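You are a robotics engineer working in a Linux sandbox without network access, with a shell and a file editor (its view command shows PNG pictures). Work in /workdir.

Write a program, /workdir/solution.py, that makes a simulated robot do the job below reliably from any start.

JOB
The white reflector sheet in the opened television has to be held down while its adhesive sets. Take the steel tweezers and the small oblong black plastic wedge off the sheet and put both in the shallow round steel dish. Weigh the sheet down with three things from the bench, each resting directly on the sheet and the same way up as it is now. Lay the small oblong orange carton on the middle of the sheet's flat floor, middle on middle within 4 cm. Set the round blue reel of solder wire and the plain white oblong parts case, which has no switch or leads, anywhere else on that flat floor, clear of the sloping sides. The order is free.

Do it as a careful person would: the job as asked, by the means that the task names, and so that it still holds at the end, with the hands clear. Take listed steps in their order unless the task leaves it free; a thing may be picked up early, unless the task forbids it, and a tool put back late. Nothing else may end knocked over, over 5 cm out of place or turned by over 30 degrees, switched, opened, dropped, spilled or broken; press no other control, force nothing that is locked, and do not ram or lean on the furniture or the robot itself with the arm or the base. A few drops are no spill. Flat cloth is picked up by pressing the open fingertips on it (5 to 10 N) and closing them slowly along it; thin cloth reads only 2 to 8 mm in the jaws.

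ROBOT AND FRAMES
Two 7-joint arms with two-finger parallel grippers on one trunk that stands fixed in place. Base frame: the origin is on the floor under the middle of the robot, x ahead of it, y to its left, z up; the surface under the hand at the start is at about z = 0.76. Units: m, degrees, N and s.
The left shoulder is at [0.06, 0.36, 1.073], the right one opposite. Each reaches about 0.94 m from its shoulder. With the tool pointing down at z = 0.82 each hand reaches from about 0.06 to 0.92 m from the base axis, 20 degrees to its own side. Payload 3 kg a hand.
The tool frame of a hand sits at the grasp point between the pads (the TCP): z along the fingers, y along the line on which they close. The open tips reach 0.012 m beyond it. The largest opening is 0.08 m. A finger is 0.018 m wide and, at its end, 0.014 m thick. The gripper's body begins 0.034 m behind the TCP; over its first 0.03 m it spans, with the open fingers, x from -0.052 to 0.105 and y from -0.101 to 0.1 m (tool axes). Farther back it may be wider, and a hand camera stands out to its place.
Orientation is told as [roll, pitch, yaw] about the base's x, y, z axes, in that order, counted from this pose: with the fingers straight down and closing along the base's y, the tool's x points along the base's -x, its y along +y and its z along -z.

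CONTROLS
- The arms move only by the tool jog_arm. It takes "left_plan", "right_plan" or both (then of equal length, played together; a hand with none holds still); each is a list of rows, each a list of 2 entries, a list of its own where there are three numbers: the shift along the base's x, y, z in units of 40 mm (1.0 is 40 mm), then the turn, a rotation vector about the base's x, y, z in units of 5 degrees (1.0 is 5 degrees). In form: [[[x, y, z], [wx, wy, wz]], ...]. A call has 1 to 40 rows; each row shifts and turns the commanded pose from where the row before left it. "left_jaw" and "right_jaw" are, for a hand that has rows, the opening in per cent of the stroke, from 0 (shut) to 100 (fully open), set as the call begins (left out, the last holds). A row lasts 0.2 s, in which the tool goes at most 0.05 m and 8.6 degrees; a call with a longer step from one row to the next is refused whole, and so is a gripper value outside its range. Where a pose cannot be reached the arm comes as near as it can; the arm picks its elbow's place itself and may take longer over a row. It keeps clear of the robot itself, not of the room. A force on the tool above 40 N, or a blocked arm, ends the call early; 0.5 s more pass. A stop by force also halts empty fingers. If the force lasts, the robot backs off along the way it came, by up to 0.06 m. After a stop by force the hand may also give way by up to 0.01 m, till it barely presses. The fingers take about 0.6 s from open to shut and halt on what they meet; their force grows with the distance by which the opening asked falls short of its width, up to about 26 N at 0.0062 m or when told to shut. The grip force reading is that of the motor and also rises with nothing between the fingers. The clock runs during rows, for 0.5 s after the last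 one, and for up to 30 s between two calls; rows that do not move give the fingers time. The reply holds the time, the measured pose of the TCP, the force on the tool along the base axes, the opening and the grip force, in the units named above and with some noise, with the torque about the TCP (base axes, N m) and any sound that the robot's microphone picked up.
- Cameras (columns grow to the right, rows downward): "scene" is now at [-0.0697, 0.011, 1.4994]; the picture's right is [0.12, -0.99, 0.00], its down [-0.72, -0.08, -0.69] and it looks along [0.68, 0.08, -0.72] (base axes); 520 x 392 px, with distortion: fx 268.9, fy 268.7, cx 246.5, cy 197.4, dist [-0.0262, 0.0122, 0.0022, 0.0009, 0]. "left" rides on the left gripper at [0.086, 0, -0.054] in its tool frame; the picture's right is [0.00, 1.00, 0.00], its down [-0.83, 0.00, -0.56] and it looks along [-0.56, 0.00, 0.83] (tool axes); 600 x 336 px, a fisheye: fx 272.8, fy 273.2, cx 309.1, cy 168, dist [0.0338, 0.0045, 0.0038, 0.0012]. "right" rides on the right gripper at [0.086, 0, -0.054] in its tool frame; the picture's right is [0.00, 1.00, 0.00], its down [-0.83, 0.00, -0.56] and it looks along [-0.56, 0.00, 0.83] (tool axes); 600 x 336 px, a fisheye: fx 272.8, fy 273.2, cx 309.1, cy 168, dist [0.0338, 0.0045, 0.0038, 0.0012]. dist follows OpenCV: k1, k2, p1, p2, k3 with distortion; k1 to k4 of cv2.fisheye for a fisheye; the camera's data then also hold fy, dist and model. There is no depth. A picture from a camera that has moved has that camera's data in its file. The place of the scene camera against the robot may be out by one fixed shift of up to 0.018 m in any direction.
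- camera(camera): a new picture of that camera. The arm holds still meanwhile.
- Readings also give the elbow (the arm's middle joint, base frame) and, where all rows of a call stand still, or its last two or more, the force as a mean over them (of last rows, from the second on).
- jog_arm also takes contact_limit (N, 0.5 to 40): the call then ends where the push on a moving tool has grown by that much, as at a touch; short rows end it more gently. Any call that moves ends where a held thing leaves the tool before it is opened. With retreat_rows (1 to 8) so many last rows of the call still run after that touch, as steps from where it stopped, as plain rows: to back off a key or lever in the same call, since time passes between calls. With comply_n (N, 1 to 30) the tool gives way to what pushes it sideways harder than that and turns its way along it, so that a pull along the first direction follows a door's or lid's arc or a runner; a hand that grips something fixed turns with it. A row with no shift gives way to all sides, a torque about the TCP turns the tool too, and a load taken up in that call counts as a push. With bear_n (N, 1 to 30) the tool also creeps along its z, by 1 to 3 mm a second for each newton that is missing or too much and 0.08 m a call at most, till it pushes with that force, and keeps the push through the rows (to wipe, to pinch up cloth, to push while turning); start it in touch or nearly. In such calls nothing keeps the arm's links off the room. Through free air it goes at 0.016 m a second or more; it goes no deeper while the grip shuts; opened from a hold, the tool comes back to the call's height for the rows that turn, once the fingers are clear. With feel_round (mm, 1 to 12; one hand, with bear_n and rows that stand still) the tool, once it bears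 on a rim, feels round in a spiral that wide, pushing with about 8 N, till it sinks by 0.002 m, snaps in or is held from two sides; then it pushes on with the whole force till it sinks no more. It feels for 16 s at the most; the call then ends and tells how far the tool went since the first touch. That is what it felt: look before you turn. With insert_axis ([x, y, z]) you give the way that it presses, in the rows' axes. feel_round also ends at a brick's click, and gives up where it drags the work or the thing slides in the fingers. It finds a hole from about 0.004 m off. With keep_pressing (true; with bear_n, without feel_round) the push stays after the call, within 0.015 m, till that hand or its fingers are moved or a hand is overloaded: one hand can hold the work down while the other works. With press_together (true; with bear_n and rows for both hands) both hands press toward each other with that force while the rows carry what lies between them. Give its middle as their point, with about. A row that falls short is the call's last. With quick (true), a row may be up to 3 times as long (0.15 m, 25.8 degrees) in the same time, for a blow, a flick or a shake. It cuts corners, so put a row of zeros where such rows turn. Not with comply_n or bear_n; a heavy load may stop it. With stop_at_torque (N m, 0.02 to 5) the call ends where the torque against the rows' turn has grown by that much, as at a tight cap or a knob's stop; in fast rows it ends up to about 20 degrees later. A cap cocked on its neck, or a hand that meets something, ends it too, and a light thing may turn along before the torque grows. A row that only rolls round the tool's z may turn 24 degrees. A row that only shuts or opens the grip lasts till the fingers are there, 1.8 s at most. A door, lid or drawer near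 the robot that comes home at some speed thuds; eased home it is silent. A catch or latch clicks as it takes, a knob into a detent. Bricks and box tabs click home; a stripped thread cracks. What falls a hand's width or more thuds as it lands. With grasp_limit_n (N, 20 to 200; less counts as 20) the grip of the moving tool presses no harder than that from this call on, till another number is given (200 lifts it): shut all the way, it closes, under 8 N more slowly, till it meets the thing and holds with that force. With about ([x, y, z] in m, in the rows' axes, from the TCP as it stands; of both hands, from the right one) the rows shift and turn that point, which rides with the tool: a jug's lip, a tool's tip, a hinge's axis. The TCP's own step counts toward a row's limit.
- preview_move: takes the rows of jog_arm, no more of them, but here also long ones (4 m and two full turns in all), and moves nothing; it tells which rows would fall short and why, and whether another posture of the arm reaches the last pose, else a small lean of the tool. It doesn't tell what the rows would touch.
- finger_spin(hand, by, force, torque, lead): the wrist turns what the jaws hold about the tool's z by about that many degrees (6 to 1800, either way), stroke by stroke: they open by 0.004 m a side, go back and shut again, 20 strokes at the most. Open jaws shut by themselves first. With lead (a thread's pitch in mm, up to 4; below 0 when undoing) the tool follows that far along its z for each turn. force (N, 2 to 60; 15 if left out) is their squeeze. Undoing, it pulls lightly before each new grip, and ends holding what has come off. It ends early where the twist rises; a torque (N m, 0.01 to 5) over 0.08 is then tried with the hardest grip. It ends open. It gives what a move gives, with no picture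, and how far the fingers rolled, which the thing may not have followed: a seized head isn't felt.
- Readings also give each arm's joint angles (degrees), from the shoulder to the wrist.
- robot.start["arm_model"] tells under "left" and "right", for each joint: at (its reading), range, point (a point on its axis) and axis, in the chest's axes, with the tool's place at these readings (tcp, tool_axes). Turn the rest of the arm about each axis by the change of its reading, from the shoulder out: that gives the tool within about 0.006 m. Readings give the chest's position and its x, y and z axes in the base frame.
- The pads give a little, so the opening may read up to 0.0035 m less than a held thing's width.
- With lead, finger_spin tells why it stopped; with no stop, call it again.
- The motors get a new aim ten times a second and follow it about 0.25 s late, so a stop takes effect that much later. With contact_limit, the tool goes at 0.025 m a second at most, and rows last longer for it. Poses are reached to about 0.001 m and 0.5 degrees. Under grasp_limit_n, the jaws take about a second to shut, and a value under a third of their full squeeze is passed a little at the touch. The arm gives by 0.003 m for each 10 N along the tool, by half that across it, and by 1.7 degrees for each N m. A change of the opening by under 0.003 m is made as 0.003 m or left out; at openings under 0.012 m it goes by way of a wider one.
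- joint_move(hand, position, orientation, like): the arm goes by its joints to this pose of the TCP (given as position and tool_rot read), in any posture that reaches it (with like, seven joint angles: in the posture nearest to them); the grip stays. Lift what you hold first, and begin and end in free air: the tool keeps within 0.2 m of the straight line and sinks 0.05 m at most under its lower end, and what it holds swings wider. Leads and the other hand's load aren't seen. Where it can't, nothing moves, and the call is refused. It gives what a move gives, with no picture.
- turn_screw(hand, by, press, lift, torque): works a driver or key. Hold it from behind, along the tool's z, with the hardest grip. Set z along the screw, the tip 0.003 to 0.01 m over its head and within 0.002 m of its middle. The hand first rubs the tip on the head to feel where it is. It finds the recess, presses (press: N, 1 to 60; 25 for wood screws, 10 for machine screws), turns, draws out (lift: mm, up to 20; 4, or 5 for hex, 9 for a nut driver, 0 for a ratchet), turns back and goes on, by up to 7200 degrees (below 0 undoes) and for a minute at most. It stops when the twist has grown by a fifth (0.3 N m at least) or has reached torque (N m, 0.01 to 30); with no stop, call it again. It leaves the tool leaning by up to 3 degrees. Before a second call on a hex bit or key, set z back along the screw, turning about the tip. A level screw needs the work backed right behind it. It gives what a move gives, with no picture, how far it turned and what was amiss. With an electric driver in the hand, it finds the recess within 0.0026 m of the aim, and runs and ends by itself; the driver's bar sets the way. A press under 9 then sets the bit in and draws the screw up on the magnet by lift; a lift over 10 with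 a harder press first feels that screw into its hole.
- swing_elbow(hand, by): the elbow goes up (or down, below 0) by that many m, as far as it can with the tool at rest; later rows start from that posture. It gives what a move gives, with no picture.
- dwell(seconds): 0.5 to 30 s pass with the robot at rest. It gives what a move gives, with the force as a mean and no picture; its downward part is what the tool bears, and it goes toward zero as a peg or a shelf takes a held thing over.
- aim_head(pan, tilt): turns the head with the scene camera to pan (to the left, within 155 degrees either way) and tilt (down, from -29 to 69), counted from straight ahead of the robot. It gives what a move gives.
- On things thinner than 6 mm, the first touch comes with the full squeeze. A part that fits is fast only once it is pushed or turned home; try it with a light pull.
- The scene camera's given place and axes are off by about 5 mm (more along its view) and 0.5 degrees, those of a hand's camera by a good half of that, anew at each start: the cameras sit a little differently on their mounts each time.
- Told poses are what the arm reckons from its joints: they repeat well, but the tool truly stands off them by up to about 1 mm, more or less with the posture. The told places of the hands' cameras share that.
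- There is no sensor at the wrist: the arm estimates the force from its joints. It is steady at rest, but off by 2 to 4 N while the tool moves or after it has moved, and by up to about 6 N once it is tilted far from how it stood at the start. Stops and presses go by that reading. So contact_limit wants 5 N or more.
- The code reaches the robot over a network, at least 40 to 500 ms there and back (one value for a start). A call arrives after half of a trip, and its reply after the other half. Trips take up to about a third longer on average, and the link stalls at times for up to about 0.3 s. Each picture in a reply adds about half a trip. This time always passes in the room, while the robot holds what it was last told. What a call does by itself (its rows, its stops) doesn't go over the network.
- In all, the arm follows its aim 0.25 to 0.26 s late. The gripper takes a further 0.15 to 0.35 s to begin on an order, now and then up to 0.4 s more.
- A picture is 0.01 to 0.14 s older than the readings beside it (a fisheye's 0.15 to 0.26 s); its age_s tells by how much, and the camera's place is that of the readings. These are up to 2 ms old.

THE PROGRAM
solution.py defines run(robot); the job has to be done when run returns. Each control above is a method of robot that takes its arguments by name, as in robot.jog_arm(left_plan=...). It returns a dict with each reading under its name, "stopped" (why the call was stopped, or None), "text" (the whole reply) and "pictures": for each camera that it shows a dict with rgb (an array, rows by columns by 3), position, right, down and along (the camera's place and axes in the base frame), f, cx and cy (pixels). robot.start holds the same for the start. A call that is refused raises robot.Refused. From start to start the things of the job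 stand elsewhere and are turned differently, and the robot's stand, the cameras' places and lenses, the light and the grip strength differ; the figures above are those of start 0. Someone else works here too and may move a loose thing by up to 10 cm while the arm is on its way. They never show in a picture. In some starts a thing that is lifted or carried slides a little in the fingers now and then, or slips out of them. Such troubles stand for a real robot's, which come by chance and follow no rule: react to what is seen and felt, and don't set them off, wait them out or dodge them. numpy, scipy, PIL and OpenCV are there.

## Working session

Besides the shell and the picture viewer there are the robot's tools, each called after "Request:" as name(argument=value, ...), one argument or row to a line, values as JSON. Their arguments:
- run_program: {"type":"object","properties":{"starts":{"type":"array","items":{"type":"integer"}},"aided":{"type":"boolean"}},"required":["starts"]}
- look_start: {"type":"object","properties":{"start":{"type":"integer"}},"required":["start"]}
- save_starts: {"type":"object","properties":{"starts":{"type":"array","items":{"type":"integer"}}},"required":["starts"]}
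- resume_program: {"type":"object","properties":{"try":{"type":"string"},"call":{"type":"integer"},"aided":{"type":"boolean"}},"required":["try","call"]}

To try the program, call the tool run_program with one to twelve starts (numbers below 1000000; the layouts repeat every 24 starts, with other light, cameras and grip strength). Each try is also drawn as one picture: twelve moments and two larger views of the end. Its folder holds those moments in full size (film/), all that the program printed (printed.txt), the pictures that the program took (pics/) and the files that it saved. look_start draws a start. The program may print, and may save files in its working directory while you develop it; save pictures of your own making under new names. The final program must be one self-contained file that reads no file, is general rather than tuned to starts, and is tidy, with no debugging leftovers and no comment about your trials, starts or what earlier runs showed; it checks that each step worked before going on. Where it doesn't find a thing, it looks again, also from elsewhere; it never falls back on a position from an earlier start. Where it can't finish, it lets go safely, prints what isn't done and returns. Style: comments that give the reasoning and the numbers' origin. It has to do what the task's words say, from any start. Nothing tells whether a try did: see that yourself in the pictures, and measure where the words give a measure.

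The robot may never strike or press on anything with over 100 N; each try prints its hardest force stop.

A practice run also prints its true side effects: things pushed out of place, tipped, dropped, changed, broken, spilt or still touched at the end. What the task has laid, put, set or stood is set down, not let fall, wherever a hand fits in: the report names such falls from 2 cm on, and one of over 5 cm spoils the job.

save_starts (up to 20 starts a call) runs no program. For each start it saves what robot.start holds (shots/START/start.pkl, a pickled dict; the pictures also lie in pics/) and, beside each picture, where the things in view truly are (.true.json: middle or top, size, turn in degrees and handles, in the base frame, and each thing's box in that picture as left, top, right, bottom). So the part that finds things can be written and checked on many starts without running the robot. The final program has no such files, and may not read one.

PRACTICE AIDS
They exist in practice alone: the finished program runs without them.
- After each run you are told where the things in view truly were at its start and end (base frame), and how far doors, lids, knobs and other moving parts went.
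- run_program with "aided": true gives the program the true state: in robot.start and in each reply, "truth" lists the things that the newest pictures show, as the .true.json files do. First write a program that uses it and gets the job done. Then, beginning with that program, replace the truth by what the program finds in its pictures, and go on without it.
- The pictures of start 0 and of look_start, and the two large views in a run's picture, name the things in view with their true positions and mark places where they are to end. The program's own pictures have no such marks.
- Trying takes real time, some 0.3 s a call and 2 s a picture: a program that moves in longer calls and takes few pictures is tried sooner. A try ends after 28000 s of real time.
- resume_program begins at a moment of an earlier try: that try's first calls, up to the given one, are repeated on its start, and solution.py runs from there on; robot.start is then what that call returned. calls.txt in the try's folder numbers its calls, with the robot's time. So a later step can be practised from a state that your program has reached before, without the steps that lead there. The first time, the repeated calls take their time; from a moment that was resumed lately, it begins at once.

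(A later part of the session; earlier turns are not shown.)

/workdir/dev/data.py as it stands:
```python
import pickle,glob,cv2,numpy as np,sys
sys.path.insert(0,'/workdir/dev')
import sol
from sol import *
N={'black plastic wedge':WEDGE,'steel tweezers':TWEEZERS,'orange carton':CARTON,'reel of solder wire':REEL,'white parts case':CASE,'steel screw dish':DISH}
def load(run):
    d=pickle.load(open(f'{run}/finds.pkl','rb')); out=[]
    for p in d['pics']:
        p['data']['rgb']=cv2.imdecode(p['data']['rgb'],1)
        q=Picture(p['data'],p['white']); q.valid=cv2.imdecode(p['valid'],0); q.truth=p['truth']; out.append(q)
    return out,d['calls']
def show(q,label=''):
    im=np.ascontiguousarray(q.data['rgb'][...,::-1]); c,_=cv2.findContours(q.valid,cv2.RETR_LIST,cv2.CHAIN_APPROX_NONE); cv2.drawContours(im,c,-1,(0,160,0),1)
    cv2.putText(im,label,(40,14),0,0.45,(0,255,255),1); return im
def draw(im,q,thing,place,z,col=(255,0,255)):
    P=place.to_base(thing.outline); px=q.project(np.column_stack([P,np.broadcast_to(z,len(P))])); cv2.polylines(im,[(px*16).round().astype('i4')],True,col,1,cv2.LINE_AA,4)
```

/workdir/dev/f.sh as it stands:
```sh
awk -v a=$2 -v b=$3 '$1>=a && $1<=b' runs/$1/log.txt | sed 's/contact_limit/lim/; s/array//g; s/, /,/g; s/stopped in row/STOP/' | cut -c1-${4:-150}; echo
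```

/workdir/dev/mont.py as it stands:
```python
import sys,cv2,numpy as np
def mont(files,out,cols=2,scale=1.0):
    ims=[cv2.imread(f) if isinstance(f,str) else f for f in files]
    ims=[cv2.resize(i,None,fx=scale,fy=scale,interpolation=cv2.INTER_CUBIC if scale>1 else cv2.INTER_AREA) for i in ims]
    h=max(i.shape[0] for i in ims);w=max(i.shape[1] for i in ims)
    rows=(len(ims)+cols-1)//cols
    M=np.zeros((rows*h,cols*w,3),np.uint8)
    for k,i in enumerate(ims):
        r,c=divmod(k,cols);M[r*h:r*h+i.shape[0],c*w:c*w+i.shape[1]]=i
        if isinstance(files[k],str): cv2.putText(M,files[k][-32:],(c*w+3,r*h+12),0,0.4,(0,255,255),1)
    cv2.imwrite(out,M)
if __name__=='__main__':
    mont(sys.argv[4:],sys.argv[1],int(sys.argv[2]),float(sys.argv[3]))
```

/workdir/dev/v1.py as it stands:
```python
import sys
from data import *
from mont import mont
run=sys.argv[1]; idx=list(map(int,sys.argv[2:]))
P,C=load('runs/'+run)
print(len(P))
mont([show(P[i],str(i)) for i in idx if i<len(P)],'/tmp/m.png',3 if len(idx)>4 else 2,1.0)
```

Request:
run_program(
  starts=[0,3,7,11,12,15],
  aided=true,
)

```text
start 0: the program ran to its end; ended at 512 s after 397 calls; force stops 1, the hardest at 40 N; side effects: none; picture: runs/008_start0/film.png
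truly, at the start (base frame, m): steel tweezers middle [0.389, 0.192, 0.773], turned -4.0 degrees; steel screw dish middle [0.456, -0.195, 0.774], turned 179.0 degrees; black plastic wedge middle [0.398, 0.081, 0.777], turned -94.0 degrees; orange carton middle [0.908, 0.144, 0.775], turned -81.0 degrees; backlight pan of the television top [0.395, 0.3, 0.773], turned -90.0 degrees; white parts case middle [0.325, -0.223, 0.777], turned 136.0 degrees; reel of solder wire middle [0.468, -0.344, 0.773], turned -35.0 degrees; black lead of the LED tester middle [0.591, 0.279, 0.764]; red lead of the LED tester middle [0.581, 0.294, 0.764]; heart pattern blanket middle [0.585, 0.193, 0.761], its own corners [[0.21, 0.683, 0.761], [0.21, -0.265, 0.761], [0.96, -0.265, 0.761], [0.96, 0.532, 0.761]], 100% lying open; black stand foot of the television middle [0.664, 0.429, 0.768], turned -164.0 degrees; black probe of the LED tester middle [0.58, -0.173, 0.766], turned -98.0 degrees; red probe of the LED tester middle [0.55, -0.173, 0.766], turned -98.0 degrees; white reflector sheet middle [0.401, 0.299, 0.782], its own corners [[0.201, 0.648, 0.809], [0.201, -0.048, 0.809], [0.602, -0.048, 0.808], [0.602, 0.648, 0.808]], 100% lying open; opened television middle [0.4, 0.298, 0.788], turned -90.0 degrees; sprung leg of the steel tweezers middle [0.388, 0.192, 0.776], turned to 3.4 degrees (shut 0.0, open 4.0)
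truly, at the end (base frame, m): steel tweezers middle [0.451, -0.223, 0.782], turned -110.0 degrees; steel screw dish middle [0.457, -0.194, 0.774], turned 179.0 degrees; black plastic wedge middle [0.447, -0.193, 0.77], turned -99.0 degrees; orange carton middle [0.953, 0.118, 0.775], turned -94.0 degrees; backlight pan of the television top [0.395, 0.3, 0.773], turned -90.0 degrees; white parts case middle [0.39, 0.48, 0.786], turned 90.0 degrees; reel of solder wire middle [0.951, 0.13, 0.801], turned -31.0 degrees; red lead of the multimeter middle [0.389, 0.689, 0.758]; black lead of the multimeter middle [0.349, 0.688, 0.746]; white diffuser plate middle [0.585, -0.595, 0.761], turned 0.0 degrees; LED strip tester middle [0.682, 0.633, 0.78], turned -92.0 degrees; black stand foot of the television middle [0.664, 0.429, 0.768], turned -164.0 degrees; range dial of the multimeter middle [0.691, 0.83, 0.809], turned to -0.0 degrees (shut -180.0, open 180.0); white reflector sheet middle [0.401, 0.298, 0.782], its own corners [[0.201, 0.647, 0.809], [0.199, -0.049, 0.809], [0.6, -0.05, 0.808], [0.602, 0.646, 0.808]], 100% lying open; opened television middle [0.4, 0.298, 0.788], turned -90.0 degrees
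truly, parts that move: sprung leg of the steel tweezers turns from 0 (shut) to 4 (open) degrees: 3.4 at the start, 2.2 to 3.6 on the way, 3.4 at the end; red rocker switch of the LED tester turns from -12 (shut) to 12 (open) degrees: -12 at the start, -12 to -12 on the way, -12 at the end; range dial of the multimeter turns from -180 (shut) to 180 (open) degrees: -0 at the start, -0 to -0 on the way, -0 at the end; top drawer of the chest slides from 0 (shut) to 380 (open) mm: 0 at the start, 0 to 0 on the way, 0 at the end
Note: the orange carton was never where the last look had shown it.
Note: the orange carton was never where the last look had shown it.
Note: the orange carton is out of reach.
Note: the orange carton is out of reach.
Note: the reel of solder wire is out of reach.
Note: the reel of solder wire is out of reach.
Note: the reel of solder wire is out of reach.
Note: the reel of solder wire is out of reach.
Note: the orange carton is out of reach.
Note: the orange carton is out of reach.
Note: the orange carton is out of reach.
Note: the orange carton is out of reach.
Note: the reel of solder wire is out of reach.
Note: the reel of solder wire is out of reach.
Note: the reel of solder wire is out of reach.
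Note: the reel of solder wire is out of reach.
Note: the orange carton is out of reach.
Note: the orange carton is out of reach.
Note: the orange carton is out of reach.
Note: the orange carton is out of reach.
Not done, or not seen in its place: orange carton, reel of solder wire.

start 3: the program ran to its end; ended at 293 s after 169 calls; force stops 0; side effects: none; picture: runs/008_start3/film.png
truly, at the start (base frame, m): steel tweezers middle [0.389, -0.108, 0.773], turned -4.0 degrees; steel screw dish middle [0.677, -0.509, 0.774], turned 80.0 degrees; black plastic wedge middle [0.397, -0.22, 0.777], turned -87.0 degrees; orange carton middle [0.92, -0.193, 0.775], turned -144.0 degrees; backlight pan of the television top [0.395, 0.0, 0.773], turned -90.0 degrees; white parts case middle [0.316, -0.527, 0.777], turned -83.0 degrees; reel of solder wire middle [0.527, -0.608, 0.773], turned -39.0 degrees; red probe of the LED tester middle [0.55, -0.472, 0.766], turned -98.0 degrees; black probe of the LED tester middle [0.58, -0.472, 0.766], turned -98.0 degrees; sprung leg of the steel tweezers middle [0.388, -0.108, 0.776], turned to 3.4 degrees (shut 0.0, open 4.0); white reflector sheet middle [0.401, -0.001, 0.782], its own corners [[0.201, 0.348, 0.809], [0.201, -0.348, 0.809], [0.602, -0.348, 0.808], [0.602, 0.348, 0.808]], 100% lying open; opened television middle [0.4, -0.002, 0.788], turned -90.0 degrees; heart pattern blanket middle [0.585, -0.107, 0.761], its own corners [[0.21, 0.383, 0.761], [0.21, -0.565, 0.761], [0.96, -0.565, 0.761], [0.96, 0.232, 0.761]], 100% lying open; black lead of the LED tester middle [0.591, -0.021, 0.764]; red lead of the LED tester middle [0.581, -0.006, 0.764]; black stand foot of the television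 middle [0.664, 0.129, 0.768], turned -164.0 degrees
truly, at the end (base frame, m): steel screw dish middle [0.678, -0.509, 0.774], turned 80.0 degrees; black plastic wedge middle [0.687, -0.509, 0.771], turned -90.0 degrees; orange carton middle [0.394, -0.001, 0.785], turned -90.0 degrees; backlight pan of the television top [0.395, 0.0, 0.773], turned -90.0 degrees; white parts case middle [0.393, 0.179, 0.786], turned -90.0 degrees; reel of solder wire middle [0.397, -0.211, 0.785], turned -54.0 degrees; red probe of the LED tester middle [0.55, -0.472, 0.766], turned -98.0 degrees; black probe of the LED tester middle [0.58, -0.472, 0.766], turned -98.0 degrees; red probe of the multimeter middle [0.372, 0.404, 0.764], turned 0.0 degrees; range dial of the multimeter middle [0.691, 0.53, 0.809], turned to -0.0 degrees (shut -180.0, open 180.0); grey stand base cover middle [0.485, 0.606, 0.68], turned -90.0 degrees; red lead of the multimeter middle [0.389, 0.389, 0.758]; television speaker middle [0.409, 0.696, 0.689], turned -63.0 degrees; yellow wire cap middle [0.636, 0.484, 0.763], turned -90.0 degrees; black lead of the multimeter middle [0.349, 0.388, 0.746]; analogue multimeter middle [0.714, 0.562, 0.792], turned -47.0 degrees
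truly, parts that move: sprung leg of the steel tweezers turns from 0 (shut) to 4 (open) degrees: 3.4 at the start, 3.3 to 3.5 on the way, 3.4 at the end; range dial of the multimeter turns from -180 (shut) to 180 (open) degrees: -0 at the start, -0 to -0 on the way, -0 at the end; red rocker switch of the LED tester turns from -12 (shut) to 12 (open) degrees: -12 at the start, -12 to -12 on the way, -12 at the end; top drawer of the chest slides from 0 (shut) to 380 (open) mm: 0 at the start, 0 to 0 on the way, 0 at the end
Done: tweezers and wedge are in the dish; carton, reel and case rest on the sheet.

start 7: the program ran to its end; ended at 867 s after 569 calls; force stops 1, the hardest at 40 N; side effects: screw dish tipped; screw dish was pushed out of place; reflector sheet was pushed out of place; solder reel is still touched; picture: runs/008_start7/film.png
truly, at the start (base frame, m): steel tweezers middle [0.489, 0.192, 0.773], turned -4.0 degrees; steel screw dish middle [0.536, -0.184, 0.774], turned 38.0 degrees; black plastic wedge middle [0.498, 0.08, 0.777], turned -91.0 degrees; orange carton middle [0.827, 0.013, 0.775], turned -154.0 degrees; backlight pan of the television top [0.495, 0.3, 0.773], turned -90.0 degrees; white parts case middle [0.4, -0.226, 0.777], turned -82.0 degrees; reel of solder wire middle [0.428, -0.354, 0.773], turned 110.0 degrees; heart pattern blanket middle [0.685, 0.193, 0.761], its own corners [[0.31, 0.683, 0.761], [0.31, -0.265, 0.761], [1.06, -0.265, 0.761], [1.06, 0.532, 0.761]], 100% lying open; black lead of the LED tester middle [0.691, 0.279, 0.764]; red lead of the LED tester middle [0.681, 0.294, 0.764]; white reflector sheet middle [0.501, 0.299, 0.782], its own corners [[0.301, 0.648,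 0.809], [0.301, -0.048, 0.809], [0.702, -0.048, 0.808], [0.702, 0.648, 0.808]], 100% lying open; opened television middle [0.5, 0.298, 0.788], turned -90.0 degrees; sprung leg of the steel tweezers middle [0.488, 0.192, 0.776], turned to 3.4 degrees (shut 0.0, open 4.0); black stand foot of the television middle [0.764, 0.429, 0.768], turned -164.0 degrees; red probe of the LED tester middle [0.65, -0.172, 0.766], turned -98.0 degrees; black probe of the LED tester middle [0.68, -0.172, 0.766], turned -98.0 degrees
truly, at the end (base frame, m): steel tweezers middle [0.623, 0.127, 0.772], turned 90.0 degrees; orange carton middle [0.494, 0.305, 0.785], turned -90.0 degrees; backlight pan of the television top [0.5, 0.338, 0.775], turned -88.0 degrees; white parts case middle [0.482, 0.516, 0.788], turned -85.0 degrees; reel of solder wire middle [0.435, -0.604, 1.069], turned 45.0 degrees; red lead of the multimeter middle [0.489, 0.694, 0.757]; black lead of the multimeter middle [0.448, 0.689, 0.746]; white reflector sheet middle [0.613, -0.54, 0.773], its own corners [[0.939, -0.301, 0.799], [0.25, -0.368, 0.797], [0.285, -0.773, 0.783], [0.978, -0.712, 0.782]], 100% lying open; opened television middle [0.505, 0.336, 0.789], turned -88.0 degrees
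truly, parts that move: sprung leg of the steel tweezers turns from 0 (shut) to 4 (open) degrees: 3.4 at the start, 1.7 to 3.6 on the way, 3.4 at the end; top drawer of the chest slides from 0 (shut) to 380 (open) mm: 0 at the start, 0 to 0 on the way, 0 at the end; second drawer of the chest slides from 0 (shut) to 380 (open) mm: 0 at the start, 0 to 0 on the way, 0 at the end; red rocker switch of the LED tester turns from -12 (shut) to 12 (open) degrees: -12 at the start, -12 to -12 on the way, -12 at the end
Note: the fingers met something on their way down to the black wedge.
Note: the fingers met something on their way down to the black wedge.
Note: the fingers met something on their way down to the black wedge.
Note: the fingers met something on their way down to the black wedge.
Note: the fingers met something on their way down to the steel tweezers.
Note: the fingers met something on their way down to the steel tweezers.
Note: the fingers met something on their way down to the steel tweezers.
Note: the fingers met something on their way down to the steel tweezers.
Note: the fingers met something on their way down to the reel of solder wire.
Note: the fingers met something on their way down to the reel of solder wire.
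Note: the fingers met something on their way down to the reel of solder wire.
Note: the fingers met something on their way down to the reel of solder wire.
Note: the fingers met something on their way down to the black wedge.
Note: the fingers met something on their way down to the black wedge.
Note: the fingers met something on their way down to the black wedge.
Note: the fingers met something on their way down to the black wedge.
Note: the fingers met something on their way down to the steel tweezers.
Note: the fingers met something on their way down to the steel tweezers.
Note: the fingers met something on their way down to the steel tweezers.
Note: the fingers met something on their way down to the steel tweezers.
Note: the fingers met something on their way down to the reel of solder wire.
Not done, or not seen in its place: black wedge, steel tweezers, reel of solder wire.

start 11: the program ran to its end; ended at 267 s after 173 calls; force stops 0; side effects: none; picture: runs/008_start11/film.png
truly, at the start (base frame, m): steel tweezers middle [0.439, 0.242, 0.773], turned -4.0 degrees; steel screw dish middle [0.471, -0.104, 0.774], turned -71.0 degrees; black plastic wedge middle [0.448, 0.13, 0.777], turned -90.0 degrees; orange carton middle [0.918, 0.084, 0.775], turned -105.0 degrees; backlight pan of the television top [0.445, 0.35, 0.773], turned -90.0 degrees; white parts case middle [0.297, -0.106, 0.777], turned -37.0 degrees; reel of solder wire middle [0.479, -0.278, 0.773], turned -160.0 degrees; red probe of the LED tester middle [0.6, -0.123, 0.766], turned -98.0 degrees; black probe of the LED tester middle [0.63, -0.123, 0.766], turned -98.0 degrees; white reflector sheet middle [0.451, 0.349, 0.782], its own corners [[0.251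, 0.698, 0.809], [0.251, 0.002, 0.809], [0.652, 0.002, 0.808], [0.652, 0.698, 0.808]], 100% lying open; opened television middle [0.45, 0.348, 0.788], turned -90.0 degrees; sprung leg of the steel tweezers middle [0.438, 0.242, 0.776], turned to 3.4 degrees (shut 0.0, open 4.0); red lead of the LED tester middle [0.631, 0.344, 0.764]; black lead of the LED tester middle [0.641, 0.329, 0.764]; heart pattern blanket middle [0.635, 0.243, 0.761], its own corners [[0.26, 0.733, 0.761], [0.26, -0.215, 0.761], [1.01, -0.215, 0.761], [1.01, 0.582, 0.761]], 100% lying open; black stand foot of the television middle [0.714, 0.479, 0.768], turned -164.0 degrees
truly, at the end (base frame, m): steel tweezers middle [0.469, -0.125, 0.781], turned -85.0 degrees; steel screw dish middle [0.471, -0.103, 0.774], turned -72.0 degrees; black plastic wedge middle [0.457, -0.102, 0.77], turned -87.0 degrees; orange carton middle [0.459, 0.362, 0.785], turned -90.0 degrees; backlight pan of the television top [0.445, 0.35, 0.773], turned -90.0 degrees; white parts case middle [0.457, 0.544, 0.786], turned -89.0 degrees; reel of solder wire middle [0.462, 0.154, 0.785], turned -130.0 degrees; red lead of the multimeter middle [0.439, 0.739, 0.758]; black lead of the multimeter middle [0.399, 0.738, 0.746]; white diffuser plate middle [0.635, -0.545, 0.761], turned 0.0 degrees; white reflector sheet middle [0.451, 0.349, 0.782], its own corners [[0.251, 0.698, 0.809], [0.251, 0.002, 0.809], [0.652, 0.002, 0.808], [0.652, 0.698, 0.808]], 100% lying open; opened television middle [0.45, 0.348, 0.788], turned -90.0 degrees; LED strip tester middle [0.732, 0.683, 0.78], turned -92.0 degrees; black stand foot of the television middle [0.714, 0.479, 0.768], turned -164.0 degrees
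truly, parts that move: sprung leg of the steel tweezers turns from 0 (shut) to 4 (open) degrees: 3.4 at the start, 2.8 to 3.6 on the way, 3.4 at the end; red rocker switch of the LED tester turns from -12 (shut) to 12 (open) degrees: -12 at the start, -12 to -12 on the way, -12 at the end; top drawer of the chest slides from 0 (shut) to 380 (open) mm: 0 at the start, 0 to 0 on the way, 0 at the end; second drawer of the chest slides from 0 (shut) to 380 (open) mm: 0 at the start, 0 to 0 on the way, 0 at the end
Done: tweezers and wedge are in the dish; carton, reel and case rest on the sheet.

start 12: the program ran to its end; ended at 480 s after 286 calls; force stops 1, the hardest at 40 N; side effects: none; picture: runs/008_start12/film.png
truly, at the start (base frame, m): steel tweezers middle [0.389, 0.192, 0.773], turned -4.0 degrees; steel screw dish middle [0.429, -0.219, 0.774], turned -44.0 degrees; black plastic wedge middle [0.398, 0.08, 0.777], turned -91.0 degrees; orange carton middle [0.665, -0.024, 0.775], turned -108.0 degrees; backlight pan of the television top [0.395, 0.3, 0.773], turned -90.0 degrees; white parts case middle [0.27, -0.22, 0.777], turned -124.0 degrees; reel of solder wire middle [0.329, -0.337, 0.773], turned -93.0 degrees; heart pattern blanket middle [0.585, 0.193, 0.761], its own corners [[0.21, 0.683, 0.761], [0.21, -0.265, 0.761], [0.96, -0.265, 0.761], [0.96, 0.532, 0.761]], 100% lying open; black lead of the LED tester middle [0.591, 0.279, 0.764]; red lead of the LED tester middle [0.581, 0.294, 0.764]; sprung leg of the steel tweezers middle [0.388, 0.192, 0.776], turned to 3.4 degrees (shut 0.0, open 4.0); white reflector sheet middle [0.401, 0.299, 0.782], its own corners [[0.201, 0.648, 0.809], [0.201, -0.048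, 0.809], [0.602, -0.048, 0.808], [0.602, 0.648, 0.808]], 100% lying open; opened television middle [0.4, 0.298, 0.788], turned -90.0 degrees; black stand foot of the television middle [0.664, 0.429, 0.768], turned -164.0 degrees; red probe of the LED tester middle [0.55, -0.172, 0.766], turned -98.0 degrees; black probe of the LED tester middle [0.58, -0.172, 0.766], turned -98.0 degrees
truly, at the end (base frame, m): steel tweezers middle [0.448, -0.221, 0.781], turned -1.0 degrees; steel screw dish middle [0.426, -0.215, 0.774], turned -38.0 degrees; black plastic wedge middle [0.437, -0.216, 0.77], turned -85.0 degrees; orange carton middle [0.664, -0.024, 0.775], turned -108.0 degrees; backlight pan of the television top [0.401, 0.293, 0.773], turned -89.0 degrees; white parts case middle [0.4, 0.483, 0.786], turned -90.0 degrees; reel of solder wire middle [0.411, 0.087, 0.784], turned -63.0 degrees; red lead of the multimeter middle [0.389, 0.689, 0.758]; red probe of the multimeter middle [0.372, 0.704, 0.764], turned 0.0 degrees; black lead of the multimeter middle [0.349, 0.688, 0.746]; white diffuser plate middle [0.585, -0.595, 0.761], turned 0.0 degrees; LED strip tester middle [0.682, 0.633, 0.78], turned -92.0 degrees; black stand foot of the television middle [0.663, 0.431, 0.768], turned -167.0 degrees; range dial of the multimeter middle [0.691, 0.83, 0.809], turned to -0.0 degrees (shut -180.0, open 180.0); white reflector sheet middle [0.408, 0.291, 0.782], its own corners [[0.2, 0.636, 0.808], [0.215, -0.06, 0.808], [0.616, -0.051, 0.809], [0.601, 0.644, 0.809]], 100% lying open; opened television middle [0.406, 0.291, 0.788], turned -89.0 degrees
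truly, parts that move: sprung leg of the steel tweezers turns from 0 (shut) to 4 (open) degrees: 3.4 at the start, 3.4 to 3.4 on the way, 3.4 at the end; red rocker switch of the LED tester turns from -12 (shut) to 12 (open) degrees: -12 at the start, -12 to -12 on the way, -12 at the end; range dial of the multimeter turns from -180 (shut) to 180 (open) degrees: -0 at the start, -0 to -0 on the way, -0 at the end; top drawer of the chest slides from 0 (shut) to 380 (open) mm: 0 at the start, 0 to 0 on the way, 0 at the end
Note: the fingers met something on their way down to the orange carton.
Note: the fingers met something on their way down to the orange carton.
Note: the fingers met something on their way down to the orange carton.
Note: the fingers met something on their way down to the orange carton.
Note: the fingers met something on their way down to the orange carton.
Note: the fingers met something on their way down to the orange carton.
Note: the fingers met something on their way down to the orange carton.
Note: the fingers met something on their way down to the orange carton.
Note: the fingers met something on their way down to the orange carton.
Note: the fingers met something on their way down to the orange carton.
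Note: the fingers met something on their way down to the orange carton.
Note: the fingers met something on their way down to the orange carton.
Not done, or not seen in its place: orange carton.

start 15: the program ran to its end; ended at 721 s after 544 calls; force stops 0; side effects: orange carton on the floor; reflector sheet was pushed out of place; picture: runs/008_start15/film.png
truly, at the start (base frame, m): steel tweezers middle [0.439, 0.242, 0.773], turned -4.0 degrees; steel screw dish middle [0.496, -0.192, 0.774], turned -169.0 degrees; black plastic wedge middle [0.448, 0.13, 0.777], turned -91.0 degrees; orange carton middle [0.848, 0.071, 0.775], turned -31.0 degrees; backlight pan of the television top [0.445, 0.35, 0.773], turned -90.0 degrees; white parts case middle [0.279, -0.159, 0.777], turned 79.0 degrees; reel of solder wire middle [0.447, -0.304, 0.773], turned -23.0 degrees; heart pattern blanket middle [0.635, 0.243, 0.761], its own corners [[0.26, 0.733, 0.761], [0.26, -0.215, 0.761], [1.01, -0.215, 0.761], [1.01, 0.582, 0.761]], 100% lying open; red probe of the LED tester middle [0.6, -0.123, 0.766], turned -98.0 degrees; sprung leg of the steel tweezers middle [0.438, 0.242, 0.776], turned to 3.4 degrees (shut 0.0, open 4.0); black probe of the LED tester middle [0.63, -0.123, 0.766], turned -98.0 degrees; black lead of the LED tester middle [0.641, 0.329, 0.764]; red lead of the LED tester middle [0.631, 0.344, 0.764]; white reflector sheet middle [0.451, 0.349, 0.782], its own corners [[0.251, 0.698, 0.809], [0.251, 0.002, 0.809], [0.652, 0.002, 0.808], [0.652, 0.698, 0.808]], 100% lying open; opened television middle [0.45, 0.348, 0.788], turned -90.0 degrees; white diffuser plate middle [0.635, -0.545, 0.761], turned 0.0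 degrees
truly, at the end (base frame, m): steel tweezers middle [0.523, -0.197, 0.782], turned -10.0 degrees; steel screw dish middle [0.497, -0.192, 0.774], turned -169.0 degrees; black plastic wedge middle [0.508, -0.192, 0.77], turned -89.0 degrees; backlight pan of the television top [0.445, 0.35, 0.773], turned -90.0 degrees; white parts case middle [0.453, 0.525, 0.785], turned 90.0 degrees; reel of solder wire middle [0.453, 0.134, 0.784], turned 27.0 degrees; white diffuser plate middle [0.635, -0.545, 0.761], turned 0.0 degrees; opened television middle [0.45, 0.348, 0.788], turned -90.0 degrees; white reflector sheet middle [0.67, 0.811, 0.813], its own corners [[0.482, 1.163, 0.756], [0.474, 0.525, 0.915], [0.86, 0.455, 0.818], [0.891, 1.149, 0.813]], 100% lying open; black stand foot of the television middle [0.714, 0.479, 0.768], turned -164.0 degrees
truly, parts that move: sprung leg of the steel tweezers turns from 0 (shut) to 4 (open) degrees: 3.4 at the start, 3.4 to 3.6 on the way, 3.4 at the end; red rocker switch of the LED tester turns from -12 (shut) to 12 (open) degrees: -12 at the start, -12 to -12 on the way, -12 at the end; top drawer of the chest slides from 0 (shut) to 380 (open) mm: 0 at the start, 0 to 0 on the way, 0 at the end; second drawer of the chest slides from 0 (shut) to 380 (open) mm: 0 at the start, 0 to 0 on the way, 0 at the end; small drawer marked RESISTORS slides from 0 (shut) to 110 (open) mm: 0 at the start, 0 to 0 on the way, 0 at the end; small drawer marked FUSES slides from 0 (shut) to 110 (open) mm: 0 at the start, 0 to 0 on the way, 0 at the end; range dial of the multimeter turns from -180 (shut) to 180 (open) degrees: 0 at the start, 0 to 0 on the way, 0 at the end; small drawer marked SCREWS slides from 0 (shut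) to 110 (open) mm: 0 at the start, 0 to 0 on the way, 0 at the end
Note: the orange carton slipped out of the fingers.
Note: the fingers did not shut on the reel of solder wire.
Note: the reel of solder wire was never where the last look had shown it.
Note: the reel of solder wire was never where the last look had shown it.
Note: the fingers did not shut on the orange carton.
Note: the fingers did not shut on the orange carton.
Note: the fingers did not shut on the orange carton.
Note: the fingers did not shut on the orange carton.
Note: the fingers did not shut on the orange carton.
Note: the fingers did not shut on the orange carton.
Note: the fingers did not shut on the orange carton.
Note: the fingers did not shut on the orange carton.
Not done, or not seen in its place: orange carton.
```

```bash
cd /workdir; grep -n -E "APPROACH|PICK|PUT|DRAW|PRINT|stopped|FIND (reel|orange).* r 0.13" runs/008_start0/log.txt | head -40 | sed 's/array//g; s/, /,/g' | cut -c1-190
```

```text
41:  30.3 APPROACH black wedge
51:  44.1 PICK left black wedge 
56:  51.5 PUT left black wedge 
73:  69.8 APPROACH steel tweezers
83:  87.5 PICK right steel tweezers 
88:  94.8 PUT right steel tweezers 
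105: 114.5 APPROACH reel of solder wire
108: 117.7 FIND reel of solder wire pic 13 r 0.13 none true ([0.375,-0.324,0.773],-42.0,0) 0.0s
112: 128.7 FIND reel of solder wire pic 14 r 0.13 none true ([0.375,-0.324,0.773],-42.0,0) 0.0s
115: 131.0 FIND reel of solder wire pic 15 r 0.13 none true ([0.375,-0.324,0.773],-42.0,0) 0.0s
118: 132.2 PICK left reel of solder wire 
123: 139.5 PUT left reel of solder wire 
129: 149.6   jog left 10 {'contact_limit': 5} [0.3895,0.0879,0.7968] [0.2,0.2,-89.8] F [-1.9,0.6,4.9] w 0.0507 q [21,16,15,150,-17,15,-38] stopped in row 10 (left hand): the force on the too
137: 155.6 APPROACH orange carton
138: 155.6 DRAW_NEARER orange carton
142: 161.8 FIND orange carton pic 17 r 0.13 none true ([0.908,0.144,0.775],-81.0,0) 0.0s
145: 164.1 FIND orange carton pic 18 r 0.13 none true ([0.908,0.144,0.775],-81.0,0) 0.0s
147: 166.7   jog left 6 {'contact_limit': 10} [0.8901,0.1483,0.8193] [22.3,0.0,-104.4] F [0.6,0.5,1.3] w 0.0323 q [8,70,11,51,-15,37,-84] stopped in row 5 (left hand): the force on the tool 
151: 170.3 FIND orange carton pic 19 r 0.13 none true ([0.913,0.144,0.775],-82.0,0) 0.0s
152: 170.3 DRAW_NEARER orange carton
156: 174.0 FIND orange carton pic 20 r 0.13 none true ([0.913,0.144,0.775],-82.0,0) 0.0s
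159: 177.0 FIND orange carton pic 21 r 0.13 none true ([0.92,0.143,0.775],-84.0,0) 0.0s
161: 180.2   jog left 6 {'contact_limit': 10} [0.9004,0.1483,0.8174] [26.9,-0.2,-104.0] F [-0.5,0.4,1.5] w 0.0321 q [8,72,11,51,-16,32,-84] stopped in row 4 (left hand): the force on the too
165: 183.9 FIND orange carton pic 22 r 0.13 none true ([0.935,0.134,0.775],-95.0,0) 0.0s
166: 183.9 DRAW_NEARER orange carton
170: 187.8 FIND orange carton pic 23 r 0.13 none true ([0.935,0.134,0.775],-95.0,0) 0.0s
173: 189.9 FIND orange carton pic 24 r 0.13 none true ([0.935,0.134,0.775],-95.0,0) 0.0s
175: 193.2   jog left 6 {'contact_limit': 10} [0.9168,0.1389,0.815] [31.5,-0.1,-104.6] F [-0.5,0.1,1.4] w 0.0319 q [9,78,12,42,-16,30,-84] stopped in row 5 (left hand): the force on the tool
179: 197.1 FIND orange carton pic 25 r 0.13 none true ([0.936,0.135,0.775],-95.0,0) 0.0s
180: 197.1 DRAW_NEARER orange carton
184: 201.0 FIND orange carton pic 26 r 0.13 none true ([0.936,0.135,0.775],-95.0,0) 0.0s
187: 203.1 FIND orange carton pic 27 r 0.13 none true ([0.936,0.135,0.775],-95.0,0) 0.0s
189: 206.6   jog left 6 {'contact_limit': 10} [0.9165,0.1396,0.8157] [31.1,-0.1,-104.6] F [-1.1,0.0,1.3] w 0.0324 q [9,78,12,41,-16,31,-84] stopped in row 5 (left hand): the force on the too
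193: 210.4 FIND orange carton pic 28 r 0.13 none true ([0.938,0.136,0.775],-94.0,0) 0.0s
194: 210.4 DRAW_NEARER orange carton
198: 214.2 FIND orange carton pic 29 r 0.13 none true ([0.938,0.136,0.775],-94.0,0) 0.0s
201: 216.3 FIND orange carton pic 30 r 0.13 none true ([0.938,0.136,0.775],-94.0,0) 0.0s
203: 219.5   jog left 6 {'contact_limit': 10} [0.9195,0.1524,0.8159] [30.8,0.4,-103.5] F [-0.6,-1.1,1.4] w 0.0321 q [8,78,12,41,-17,31,-84] stopped in row 5 (left hand): the force on the too
207: 223.4 FIND orange carton pic 31 r 0.13 none true ([0.938,0.135,0.775],-94.0,0) 0.0s
208: 223.4 DRAW_NEARER orange carton
```

```bash
cd /workdir && grep -n -E "SHEET|APPROACH|PICK|PUT|DRAW|PRINT|stopped|FIND .* r 0.13" runs/008_start7/log.txt | head -22 | sed 's/array//g; s/, /,/g' | cut -c1-260
```

```text
6:  13.9    -> SHEET Place(xy=([0.497576,0.300136]),yaw=89.88000000000001,score=0.6769191026687622) [0.49257601 0.30014647] {'name': 'backlight pan of the television','top': [0.495,0.3,0.773],'size': [0.56,0.14],'yaw': -90.0,'t': 13.9}
41:  32.7 APPROACH black wedge
45:  42.6 FIND black wedge pic 5 r 0.13 none true ([0.498,0.08,0.777],-91.0,0) 0.0s
48:  45.5 FIND black wedge pic 6 r 0.13 none true ([0.498,0.08,0.777],-91.0,0) 0.0s
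51:  46.9 PICK left black wedge 
56:  55.6 PUT left black wedge 
60:  60.0 FIND steel dish pic 7 r 0.13 none true ([0.536,-0.184,0.774],38.0,0) 0.0s
64:  68.0   jog left 10 {'contact_limit': 5} [0.5479,-0.1837,0.7791] [-0.1,-0.1,-90.0] F [-0.8,-0.5,1.1] w 0.0086 q [41,55,10,78,-11,47,-36] stopped in row 10 (left hand): the force on the tool changed by as much as was asked; the commanded pose now lies on th
71:  75.6 FIND steel dish pic 8 r 0.13 none true ([0.536,-0.184,0.774],38.0,0) 0.0s
73:  75.6 APPROACH steel tweezers
76:  82.6 FIND steel tweezers pic 9 r 0.13 none true ([0.489,0.192,0.773],-4.0,0) 0.0s
79:  85.9 FIND steel tweezers pic 10 r 0.13 none true ([0.489,0.192,0.773],-4.0,0) 0.0s
82:  87.4 PICK left steel tweezers 
87:  95.3 PUT left steel tweezers 
91: 100.6 FIND steel dish pic 11 r 0.13 none true ([0.536,-0.184,0.774],38.0,0) 0.0s
102: 116.0 FIND steel dish pic 12 r 0.13 none true ([0.537,-0.184,0.774],38.0,0) 0.0s
104: 116.0 APPROACH reel of solder wire
108: 126.6 FIND reel of solder wire pic 13 r 0.13 none true ([0.428,-0.354,0.773],110.0,0) 0.0s
111: 129.4 FIND reel of solder wire pic 14 r 0.13 none true ([0.428,-0.354,0.773],110.0,0) 0.0s
114: 131.1 PICK right reel of solder wire 
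119: 139.2 PUT right reel of solder wire 
125: 150.3   jog right 10 {'contact_limit': 5} [0.4913,0.0901,0.7964] [0.4,-0.3,89.7] F [1.1,-1.4,-0.4] w 0.0486 q [40,37,6,110,-5,34,-40] stopped in row 10 (right hand): the force on the tool passed its limit at 40 N (the readings are from after the stop); th
```

```bash
cd /workdir && sh dev/f.sh 008_start0 130 168 330; sh dev/f.sh 008_start7 146 160 400
```

```text
 130.0   jog left 3 {'left_jaw': 100.0} [0.3752,-0.3242,0.8143] [-0.1,0.1,-104.8] F [-0.4,0.3,0.0] w 0.08 q [52,58,20,70,-21,56,-30]  
 131.0   jog left 2 {} [0.375,-0.3243,0.8146] [-0.1,0.0,-104.6] F [-0.4,0.1,-0.1] w 0.08 q [52,58,20,70,-21,56,-30]  
 131.0 FIND reel of solder wire pic 15 r 0.13 none true ([0.375,-0.324,0.773],-42.0,0) 0.0s
 132.2   jog left 2 {'left_jaw': 100.0} [0.375,-0.3243,0.8145] [-0.1,0.0,-104.6] F [-0.3,0.2,0.0] w 0.08 q [52,58,20,70,-21,56,-30]  
 132.2    -> left Grip(pose=Pose(xy=([ 0.375,-0.324]),z=0.784,yaw=-105.0,lean=([0.,0.])),opening=0.08,turn=255,height=0.023,cost=0.24452301427328538)
 132.2 PICK left reel of solder wire 
 134.0   jog left 6 {'lim': 10} [0.3747,-0.3246,0.7906] [-0.1,0.0,-104.7] F [-0.8,0.8,-0.5] w 0.08 q [52,60,20,69,-21,54,-30]  
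 136.2   jog left 8 {'lim': 7} [0.3747,-0.3244,0.7844] [-0.1,0.0,-104.6] F [-1.2,0.5,0.0] w 0.08 q [52,61,20,69,-21,54,-30]  
 138.1   jog left 5 {'left_jaw': 0.0} [0.3748,-0.3245,0.7844] [-0.1,0.0,-104.6] F [-1.1,0.6,0.0] w 0.0524 q [52,61,20,69,-21,54,-30]  
 139.5   jog left 4 {} [0.3747,-0.3242,0.8599] [-0.1,0.1,-104.7] F [-0.8,1.2,-2.6] w 0.0524 q [51,54,21,71,-20,59,-30]  
 139.5 PUT left reel of solder wire 
 139.5 CARRY left reel of solder wire  
 143.5   jog left 16 {} [0.3884,0.0889,0.8598] [0.2,0.1,-89.7] F [-0.7,0.1,-0.3] w 0.0524 q [17,4,22,152,-4,24,-47]  
 143.5    -> Berth(place=Place(xy=([0.38902567,0.08866783]),yaw=269.9568,score=0.0),pose=Pose(xy=([0.38902567,0.08866783]),z=0.795,yaw=-90.04320000000001,lean=([0.,0.])),short=0.0,cost=np.float64(0.08658413651385538))
 144.5   jog left 2 {} [0.389,0.0887,0.8451] [0.2,0.1,-89.7] F [-1.2,1.2,-0.2] w 0.0524 q [17,7,21,151,-7,22,-45]  
 147.0   jog left 10 {'lim': 10} [0.3889,0.088,0.8011] [0.3,0.1,-89.7] F [-1.6,1.2,-0.3] w 0.0524 q [21,16,16,150,-16,16,-38]  
 149.6   jog left 10 {'lim': 5} [0.3895,0.0879,0.7968] [0.2,0.2,-89.8] F [-1.9,0.6,4.9] w 0.0507 q [21,16,15,150,-17,15,-38] STOP 10 (left hand): the force on the tool passed its limit at 40 N (the readings are from after the stop); the commanded pose is now the measured one 
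 150.6   jog left 2 {} [0.3894,0.0879,0.7973] [0.3,0.1,-89.8] F [-1.1,0.1,1.5] w 0.0505 q [21,16,15,150,-17,15,-37]  
 152.4   jog left 5 {'left_jaw': 97.5} [0.3899,0.088,0.797] [0.3,0.1,-89.8] F [0.1,0.2,-0.6] w 0.0781 q [21,16,15,150,-17,15,-37]  
 153.6   jog left 3 {} [0.3897,0.0876,0.8586] [0.4,0.1,-89.8] F [-0.4,1.6,-1.4] w 0.0783 q [16,5,22,152,-5,24,-46]  
 153.6 CONFIRM left reel of solder wire
 154.6   jog left 2 {'left_jaw': 100.0} [0.3897,0.0875,0.8791] [0.0,-0.4,-89.8] F [1.1,0.9,-2.2] w 0.0785 q [16,1,23,151,0,27,-50]  
 155.6   jog left 2 {} [0.3898,0.0876,0.8789] [0.0,-0.4,-89.8] F [0.9,0.9,-2.1] w 0.0785 q [16,1,23,151,0,27,-50]  
 155.6 FIND reel of solder wire pic 16 r 0.05 none true ([0.374,0.088,0.864],-27.0,5) 0.0s
 155.6 APPROACH orange carton
 155.6 DRAW_NEARER orange carton
 159.4   jog left 12 {'left_jaw': 100.0} [0.7947,0.1727,0.8989] [4.2,0.1,-104.0] F [-1.5,1.9,-1.9] w 0.0785 q [5,47,13,75,-12,55,-84]  
 160.8   jog left 4 {} [0.8892,0.1482,0.8615] [21.9,-0.2,-104.6] F [-0.2,0.8,-0.5] w 0.0785 q [8,65,12,54,-14,40,-85]  
 161.8   jog left 2 {} [0.8892,0.1485,0.8618] [22.0,-0.2,-104.5] F [0.0,1.0,-0.4] w 0.0785 q [8,65,12,54,-14,40,-84]  
 161.8 FIND orange carton pic 17 r 0.13 none true ([0.908,0.144,0.775],-81.0,0) 0.0s
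 163.1   jog left 2 {} [0.8893,0.1488,0.8271] [22.0,-0.2,-104.5] F [-0.9,0.2,-2.1] w 0.0785 q [8,69,11,52,-14,38,-85]  
 164.1   jog left 2 {} [0.8894,0.1488,0.8267] [22.0,-0.2,-104.5] F [-1.0,0.3,-1.9] w 0.0785 q [8,69,11,52,-14,38,-85]  
 164.1 FIND orange carton pic 18 r 0.13 none true ([0.908,0.144,0.775],-81.0,0) 0.0s
 165.2   jog left 2 {'left_jaw': 40.0} [0.8886,0.1484,0.8213] [22.0,-0.2,-104.5] F [-0.8,-0.2,-1.8] w 0.0324 q [8,70,11,52,-14,38,-84]  
 166.7   jog left 6 {'lim': 10} [0.8901,0.1483,0.8193] [22.3,0.0,-104.4] F [0.6,0.5,1.3] w 0.0323 q [8,70,11,51,-15,37,-84] STOP 5 (left hand): the force on the tool changed by as much as was asked; the commanded pose now lies on the row's line,as far along as the tool got 
 167.9   jog left 3 {} [0.8891,0.1482,0.8584] [22.2,-0.1,-104.5] F [0.3,0.6,-0.4] w 0.0323 q [8,65,12,54,-14,39,-84]  

 147.7   jog right 10 {'lim': 10} [0.4915,0.0896,0.8012] [0.2,-0.3,89.7] F [1.6,-0.1,0.1] w 0.0486 q [40,36,6,110,-5,34,-40]  
 150.3   jog right 10 {'lim': 5} [0.4913,0.0901,0.7964] [0.4,-0.3,89.7] F [1.1,-1.4,-0.4] w 0.0486 q [40,37,6,110,-5,34,-40] STOP 10 (right hand): the force on the tool passed its limit at 40 N (the readings are from after the stop); the commanded pose is now the measured one 
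 151.5   jog right 2 {} [0.4922,0.0902,0.7973] [0.2,-0.3,89.6] F [0.9,-1.5,-0.7] w 0.0486 q [40,37,6,110,-6,34,-40]  
 153.6   jog right 5 {'right_jaw': 97.5} [0.4924,0.0902,0.797] [0.2,-0.3,89.6] F [1.9,-1.2,-2.0] w 0.0775 q [40,37,6,110,-6,34,-40]  
 154.9   jog right 3 {} [0.4919,0.0906,0.8595] [0.2,-0.3,89.6] F [0.1,-1.3,-2.6] w 0.0775 q [40,30,7,111,-5,40,-40]  
 154.9 CONFIRM right reel of solder wire
 156.0   jog right 2 {'right_jaw': 100.0} [0.4924,0.0907,0.8792] [0.2,-0.3,89.6] F [-0.1,0.7,-2.4] w 0.0775 q [39,27,7,111,-4,42,-41]  
 157.2   jog right 2 {} [0.4924,0.0907,0.8793] [0.2,-0.3,89.6] F [-0.1,0.5,-2.2] w 0.0775 q [39,27,7,111,-4,42,-41]  
 157.2 FIND reel of solder wire pic 15 r 0.05 none true ([0.478,0.092,0.869],154.0,5) 0.0s
 157.2 APPROACH orange carton
 157.2 DRAW_NEARER orange carton
```

```bash
cd /workdir && python3 dev/v1.py 008_start0 15 16 17 18
```

```text
87
```

View /tmp/m.png

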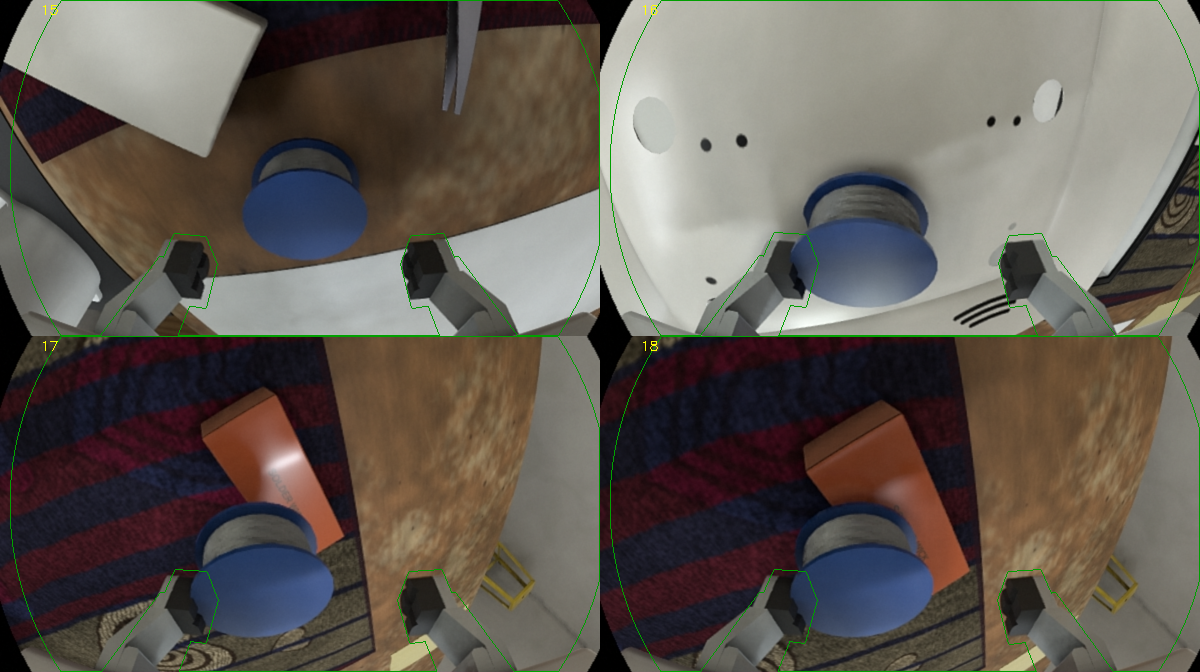

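```bash
cd /workdir && cat > dev/v2.py <<'E'
from data import *
from mont import mont
P,C=load('runs/008_start0'); Q,_=load('runs/008_start11')
ims=[]
for q,box in ((Q[5],(390,225,480,315)),(Q[5],(140,225,230,315)),(P[16],(150,220,240,310)),(Q[6],(240,210,380,320)),(Q[7],(240,210,380,320)),(P[7],(240,210,380,320))):
    im=q.data['rgb'][box[1]:box[3],box[0]:box[2],::-1].astype('f4')/255
    ims.append(cv2.resize((im**0.55*255).astype('u1'),(500,500*im.shape[0]//im.shape[1]),interpolation=cv2.INTER_CUBIC))
mont(ims,'/tmp/m.png',3,1)
E
python3 dev/v2.py; for s in 3 11 12 15; do echo == $s; awk '/PICK .* reel/{p=1} /CONFIRM .* reel/{if(p)exit} p' runs/008_start$s/log.txt | grep jog | sed 's/contact_limit/lim/; s/, /,/g; s/q \[[^]]*\]//' | cut -c1-170 | tail -n +3; done
```

```text
== 3
 134.9   jog right 5 {'right_jaw': 0.0} [0.5265,-0.6079,0.7831] [0.3,0.1,14.8] F [1.5,-2.0,0.1] w 0.0525   
 136.5   jog right 4 {} [0.5263,-0.6077,0.8596] [0.2,-0.1,14.8] F [-0.4,-1.8,-1.0] w 0.0525   
 140.9   jog right 16 {} [0.3962,-0.2106,0.8587] [0.2,0.0,0.2] F [0.0,-2.5,-0.6] w 0.0525   
 142.2   jog right 2 {} [0.3962,-0.2109,0.8446] [0.2,-0.1,0.3] F [-0.8,-0.1,0.3] w 0.0525   
 145.1   jog right 10 {'lim': 10} [0.396,-0.2102,0.8005] [0.2,0.0,0.3] F [-0.1,-0.3,-1.1] w 0.0525   
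 147.9   jog right 10 {'lim': 5} [0.3963,-0.2106,0.7947] [0.2,0.0,0.2] F [-0.3,0.2,-0.3] w 0.0525  stopped in row 10 (right hand): the force on the tool changed by as muc
 149.1   jog right 2 {} [0.3963,-0.2108,0.7952] [0.2,-0.1,0.3] F [0.0,-1.3,1.0] w 0.0525   
 151.3   jog right 5 {'right_jaw': 97.5} [0.3963,-0.2107,0.7952] [0.2,-0.1,0.3] F [0.2,-1.3,1.9] w 0.0775   
 152.7   jog right 3 {} [0.3962,-0.2101,0.8597] [0.3,-0.1,0.3] F [0.7,-0.5,0.8] w 0.0775   
== 11
 123.3   jog right 5 {'right_jaw': 0.0} [0.4799,-0.2773,0.7846] [-0.1,0.0,60.0] F [-0.3,-0.5,-1.1] w 0.0524   
 124.7   jog right 4 {} [0.4792,-0.2778,0.8602] [0.0,0.0,60.0] F [-0.5,0.0,-0.4] w 0.0524   
 128.9   jog right 17 {} [0.4616,0.1548,0.8608] [0.0,0.1,90.4] F [-0.6,-0.6,0.1] w 0.0524   
 129.9   jog right 2 {} [0.4612,0.1544,0.8458] [0.0,0.1,90.5] F [-0.4,0.3,-0.3] w 0.0524   
 132.5   jog right 10 {'lim': 10} [0.4618,0.1548,0.8022] [0.0,0.1,90.5] F [0.0,-1.3,-0.7] w 0.0524   
 135.4   jog right 10 {'lim': 5} [0.4618,0.1548,0.7962] [0.0,0.1,90.4] F [0.9,-1.0,1.4] w 0.0524  stopped in row 10 (right hand): the force on the tool changed by as much
 136.4   jog right 2 {} [0.4616,0.1549,0.7967] [0.1,0.1,90.4] F [1.2,-1.0,0.7] w 0.0524   
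 138.4   jog right 5 {'right_jaw': 97.5} [0.4616,0.1549,0.7967] [0.1,0.1,90.4] F [0.7,-0.6,0.9] w 0.0783   
 139.8   jog right 3 {} [0.4619,0.1542,0.8596] [0.1,0.1,90.4] F [-1.1,0.6,-0.7] w 0.0783   
== 12
 147.0   jog left 5 {'left_jaw': 0.0} [0.3275,-0.3373,0.7833] [-0.1,0.1,-119.6] F [-1.1,0.5,1.3] w 0.0524   
 148.7   jog left 4 {} [0.3278,-0.3375,0.8597] [-0.1,0.1,-119.6] F [-0.3,0.8,-1.6] w 0.0524   
 153.5   jog left 17 {} [0.3995,0.0931,0.8594] [0.0,0.0,-90.0] F [0.4,1.3,-0.9] w 0.0524   
 154.8   jog left 2 {} [0.3997,0.0929,0.8442] [0.0,0.1,-90.0] F [-1.2,0.8,-0.6] w 0.0524   
 157.7   jog left 10 {'lim': 10} [0.3995,0.0933,0.8001] [0.0,0.0,-90.0] F [-0.6,0.2,-1.6] w 0.0524   
 160.6   jog left 10 {'lim': 5} [0.3996,0.0925,0.7945] [0.0,0.0,-90.0] F [-1.6,0.9,-0.2] w 0.0524  stopped in row 10 (left hand): the force on the tool changed by as much
 161.9   jog left 2 {} [0.3997,0.0936,0.795] [0.0,0.1,-90.0] F [-0.9,1.0,-1.1] w 0.0524   
 164.2   jog left 5 {'left_jaw': 97.5} [0.3998,0.0935,0.795] [0.0,0.0,-90.0] F [-0.7,0.8,-0.2] w 0.0784   
 165.7   jog left 3 {} [0.3997,0.0931,0.8597] [0.0,0.0,-90.0] F [-0.5,0.8,-1.8] w 0.0784   
== 15
 120.2   jog right 5 {'right_jaw': 0.0} [0.4472,-0.3034,0.7849] [-0.2,-0.3,60.3] F [-0.1,0.0,1.6] w 0.0524   
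 121.6   jog right 4 {} [0.4471,-0.3032,0.8603] [-0.2,-0.2,60.3] F [0.3,0.5,-1.0] w 0.0524   
 125.7   jog right 17 {} [0.4528,0.1357,0.8596] [-0.1,-0.2,90.0] F [0.4,-0.8,0.0] w 0.0496   
 126.6   jog right 2 {} [0.4531,0.1351,0.8449] [-0.1,-0.2,90.0] F [-0.6,-0.8,-0.2] w 0.0496   
 129.2   jog right 10 {'lim': 10} [0.4541,0.1349,0.8011] [-0.1,-0.2,90.0] F [-0.7,-0.8,-0.1] w 0.0496   
 131.8   jog right 10 {'lim': 5} [0.4536,0.1358,0.7969] [-0.4,-0.2,90.0] F [0.6,0.1,1.2] w 0.0496  stopped in row 10 (right hand): the force on the tool changed by as muc
 132.8   jog right 2 {} [0.4537,0.1352,0.7975] [-0.3,-0.2,90.0] F [-0.2,1.1,-0.1] w 0.0496   
 134.7   jog right 5 {'right_jaw': 97.5} [0.4534,0.1352,0.7972] [0.2,-0.3,90.0] F [-2.4,0.6,0.9] w 0.0772   
 135.9   jog right 3 {} [0.4533,0.1355,0.8595] [0.2,-0.3,90.1] F [-0.5,0.9,-1.9] w 0.0775   
```

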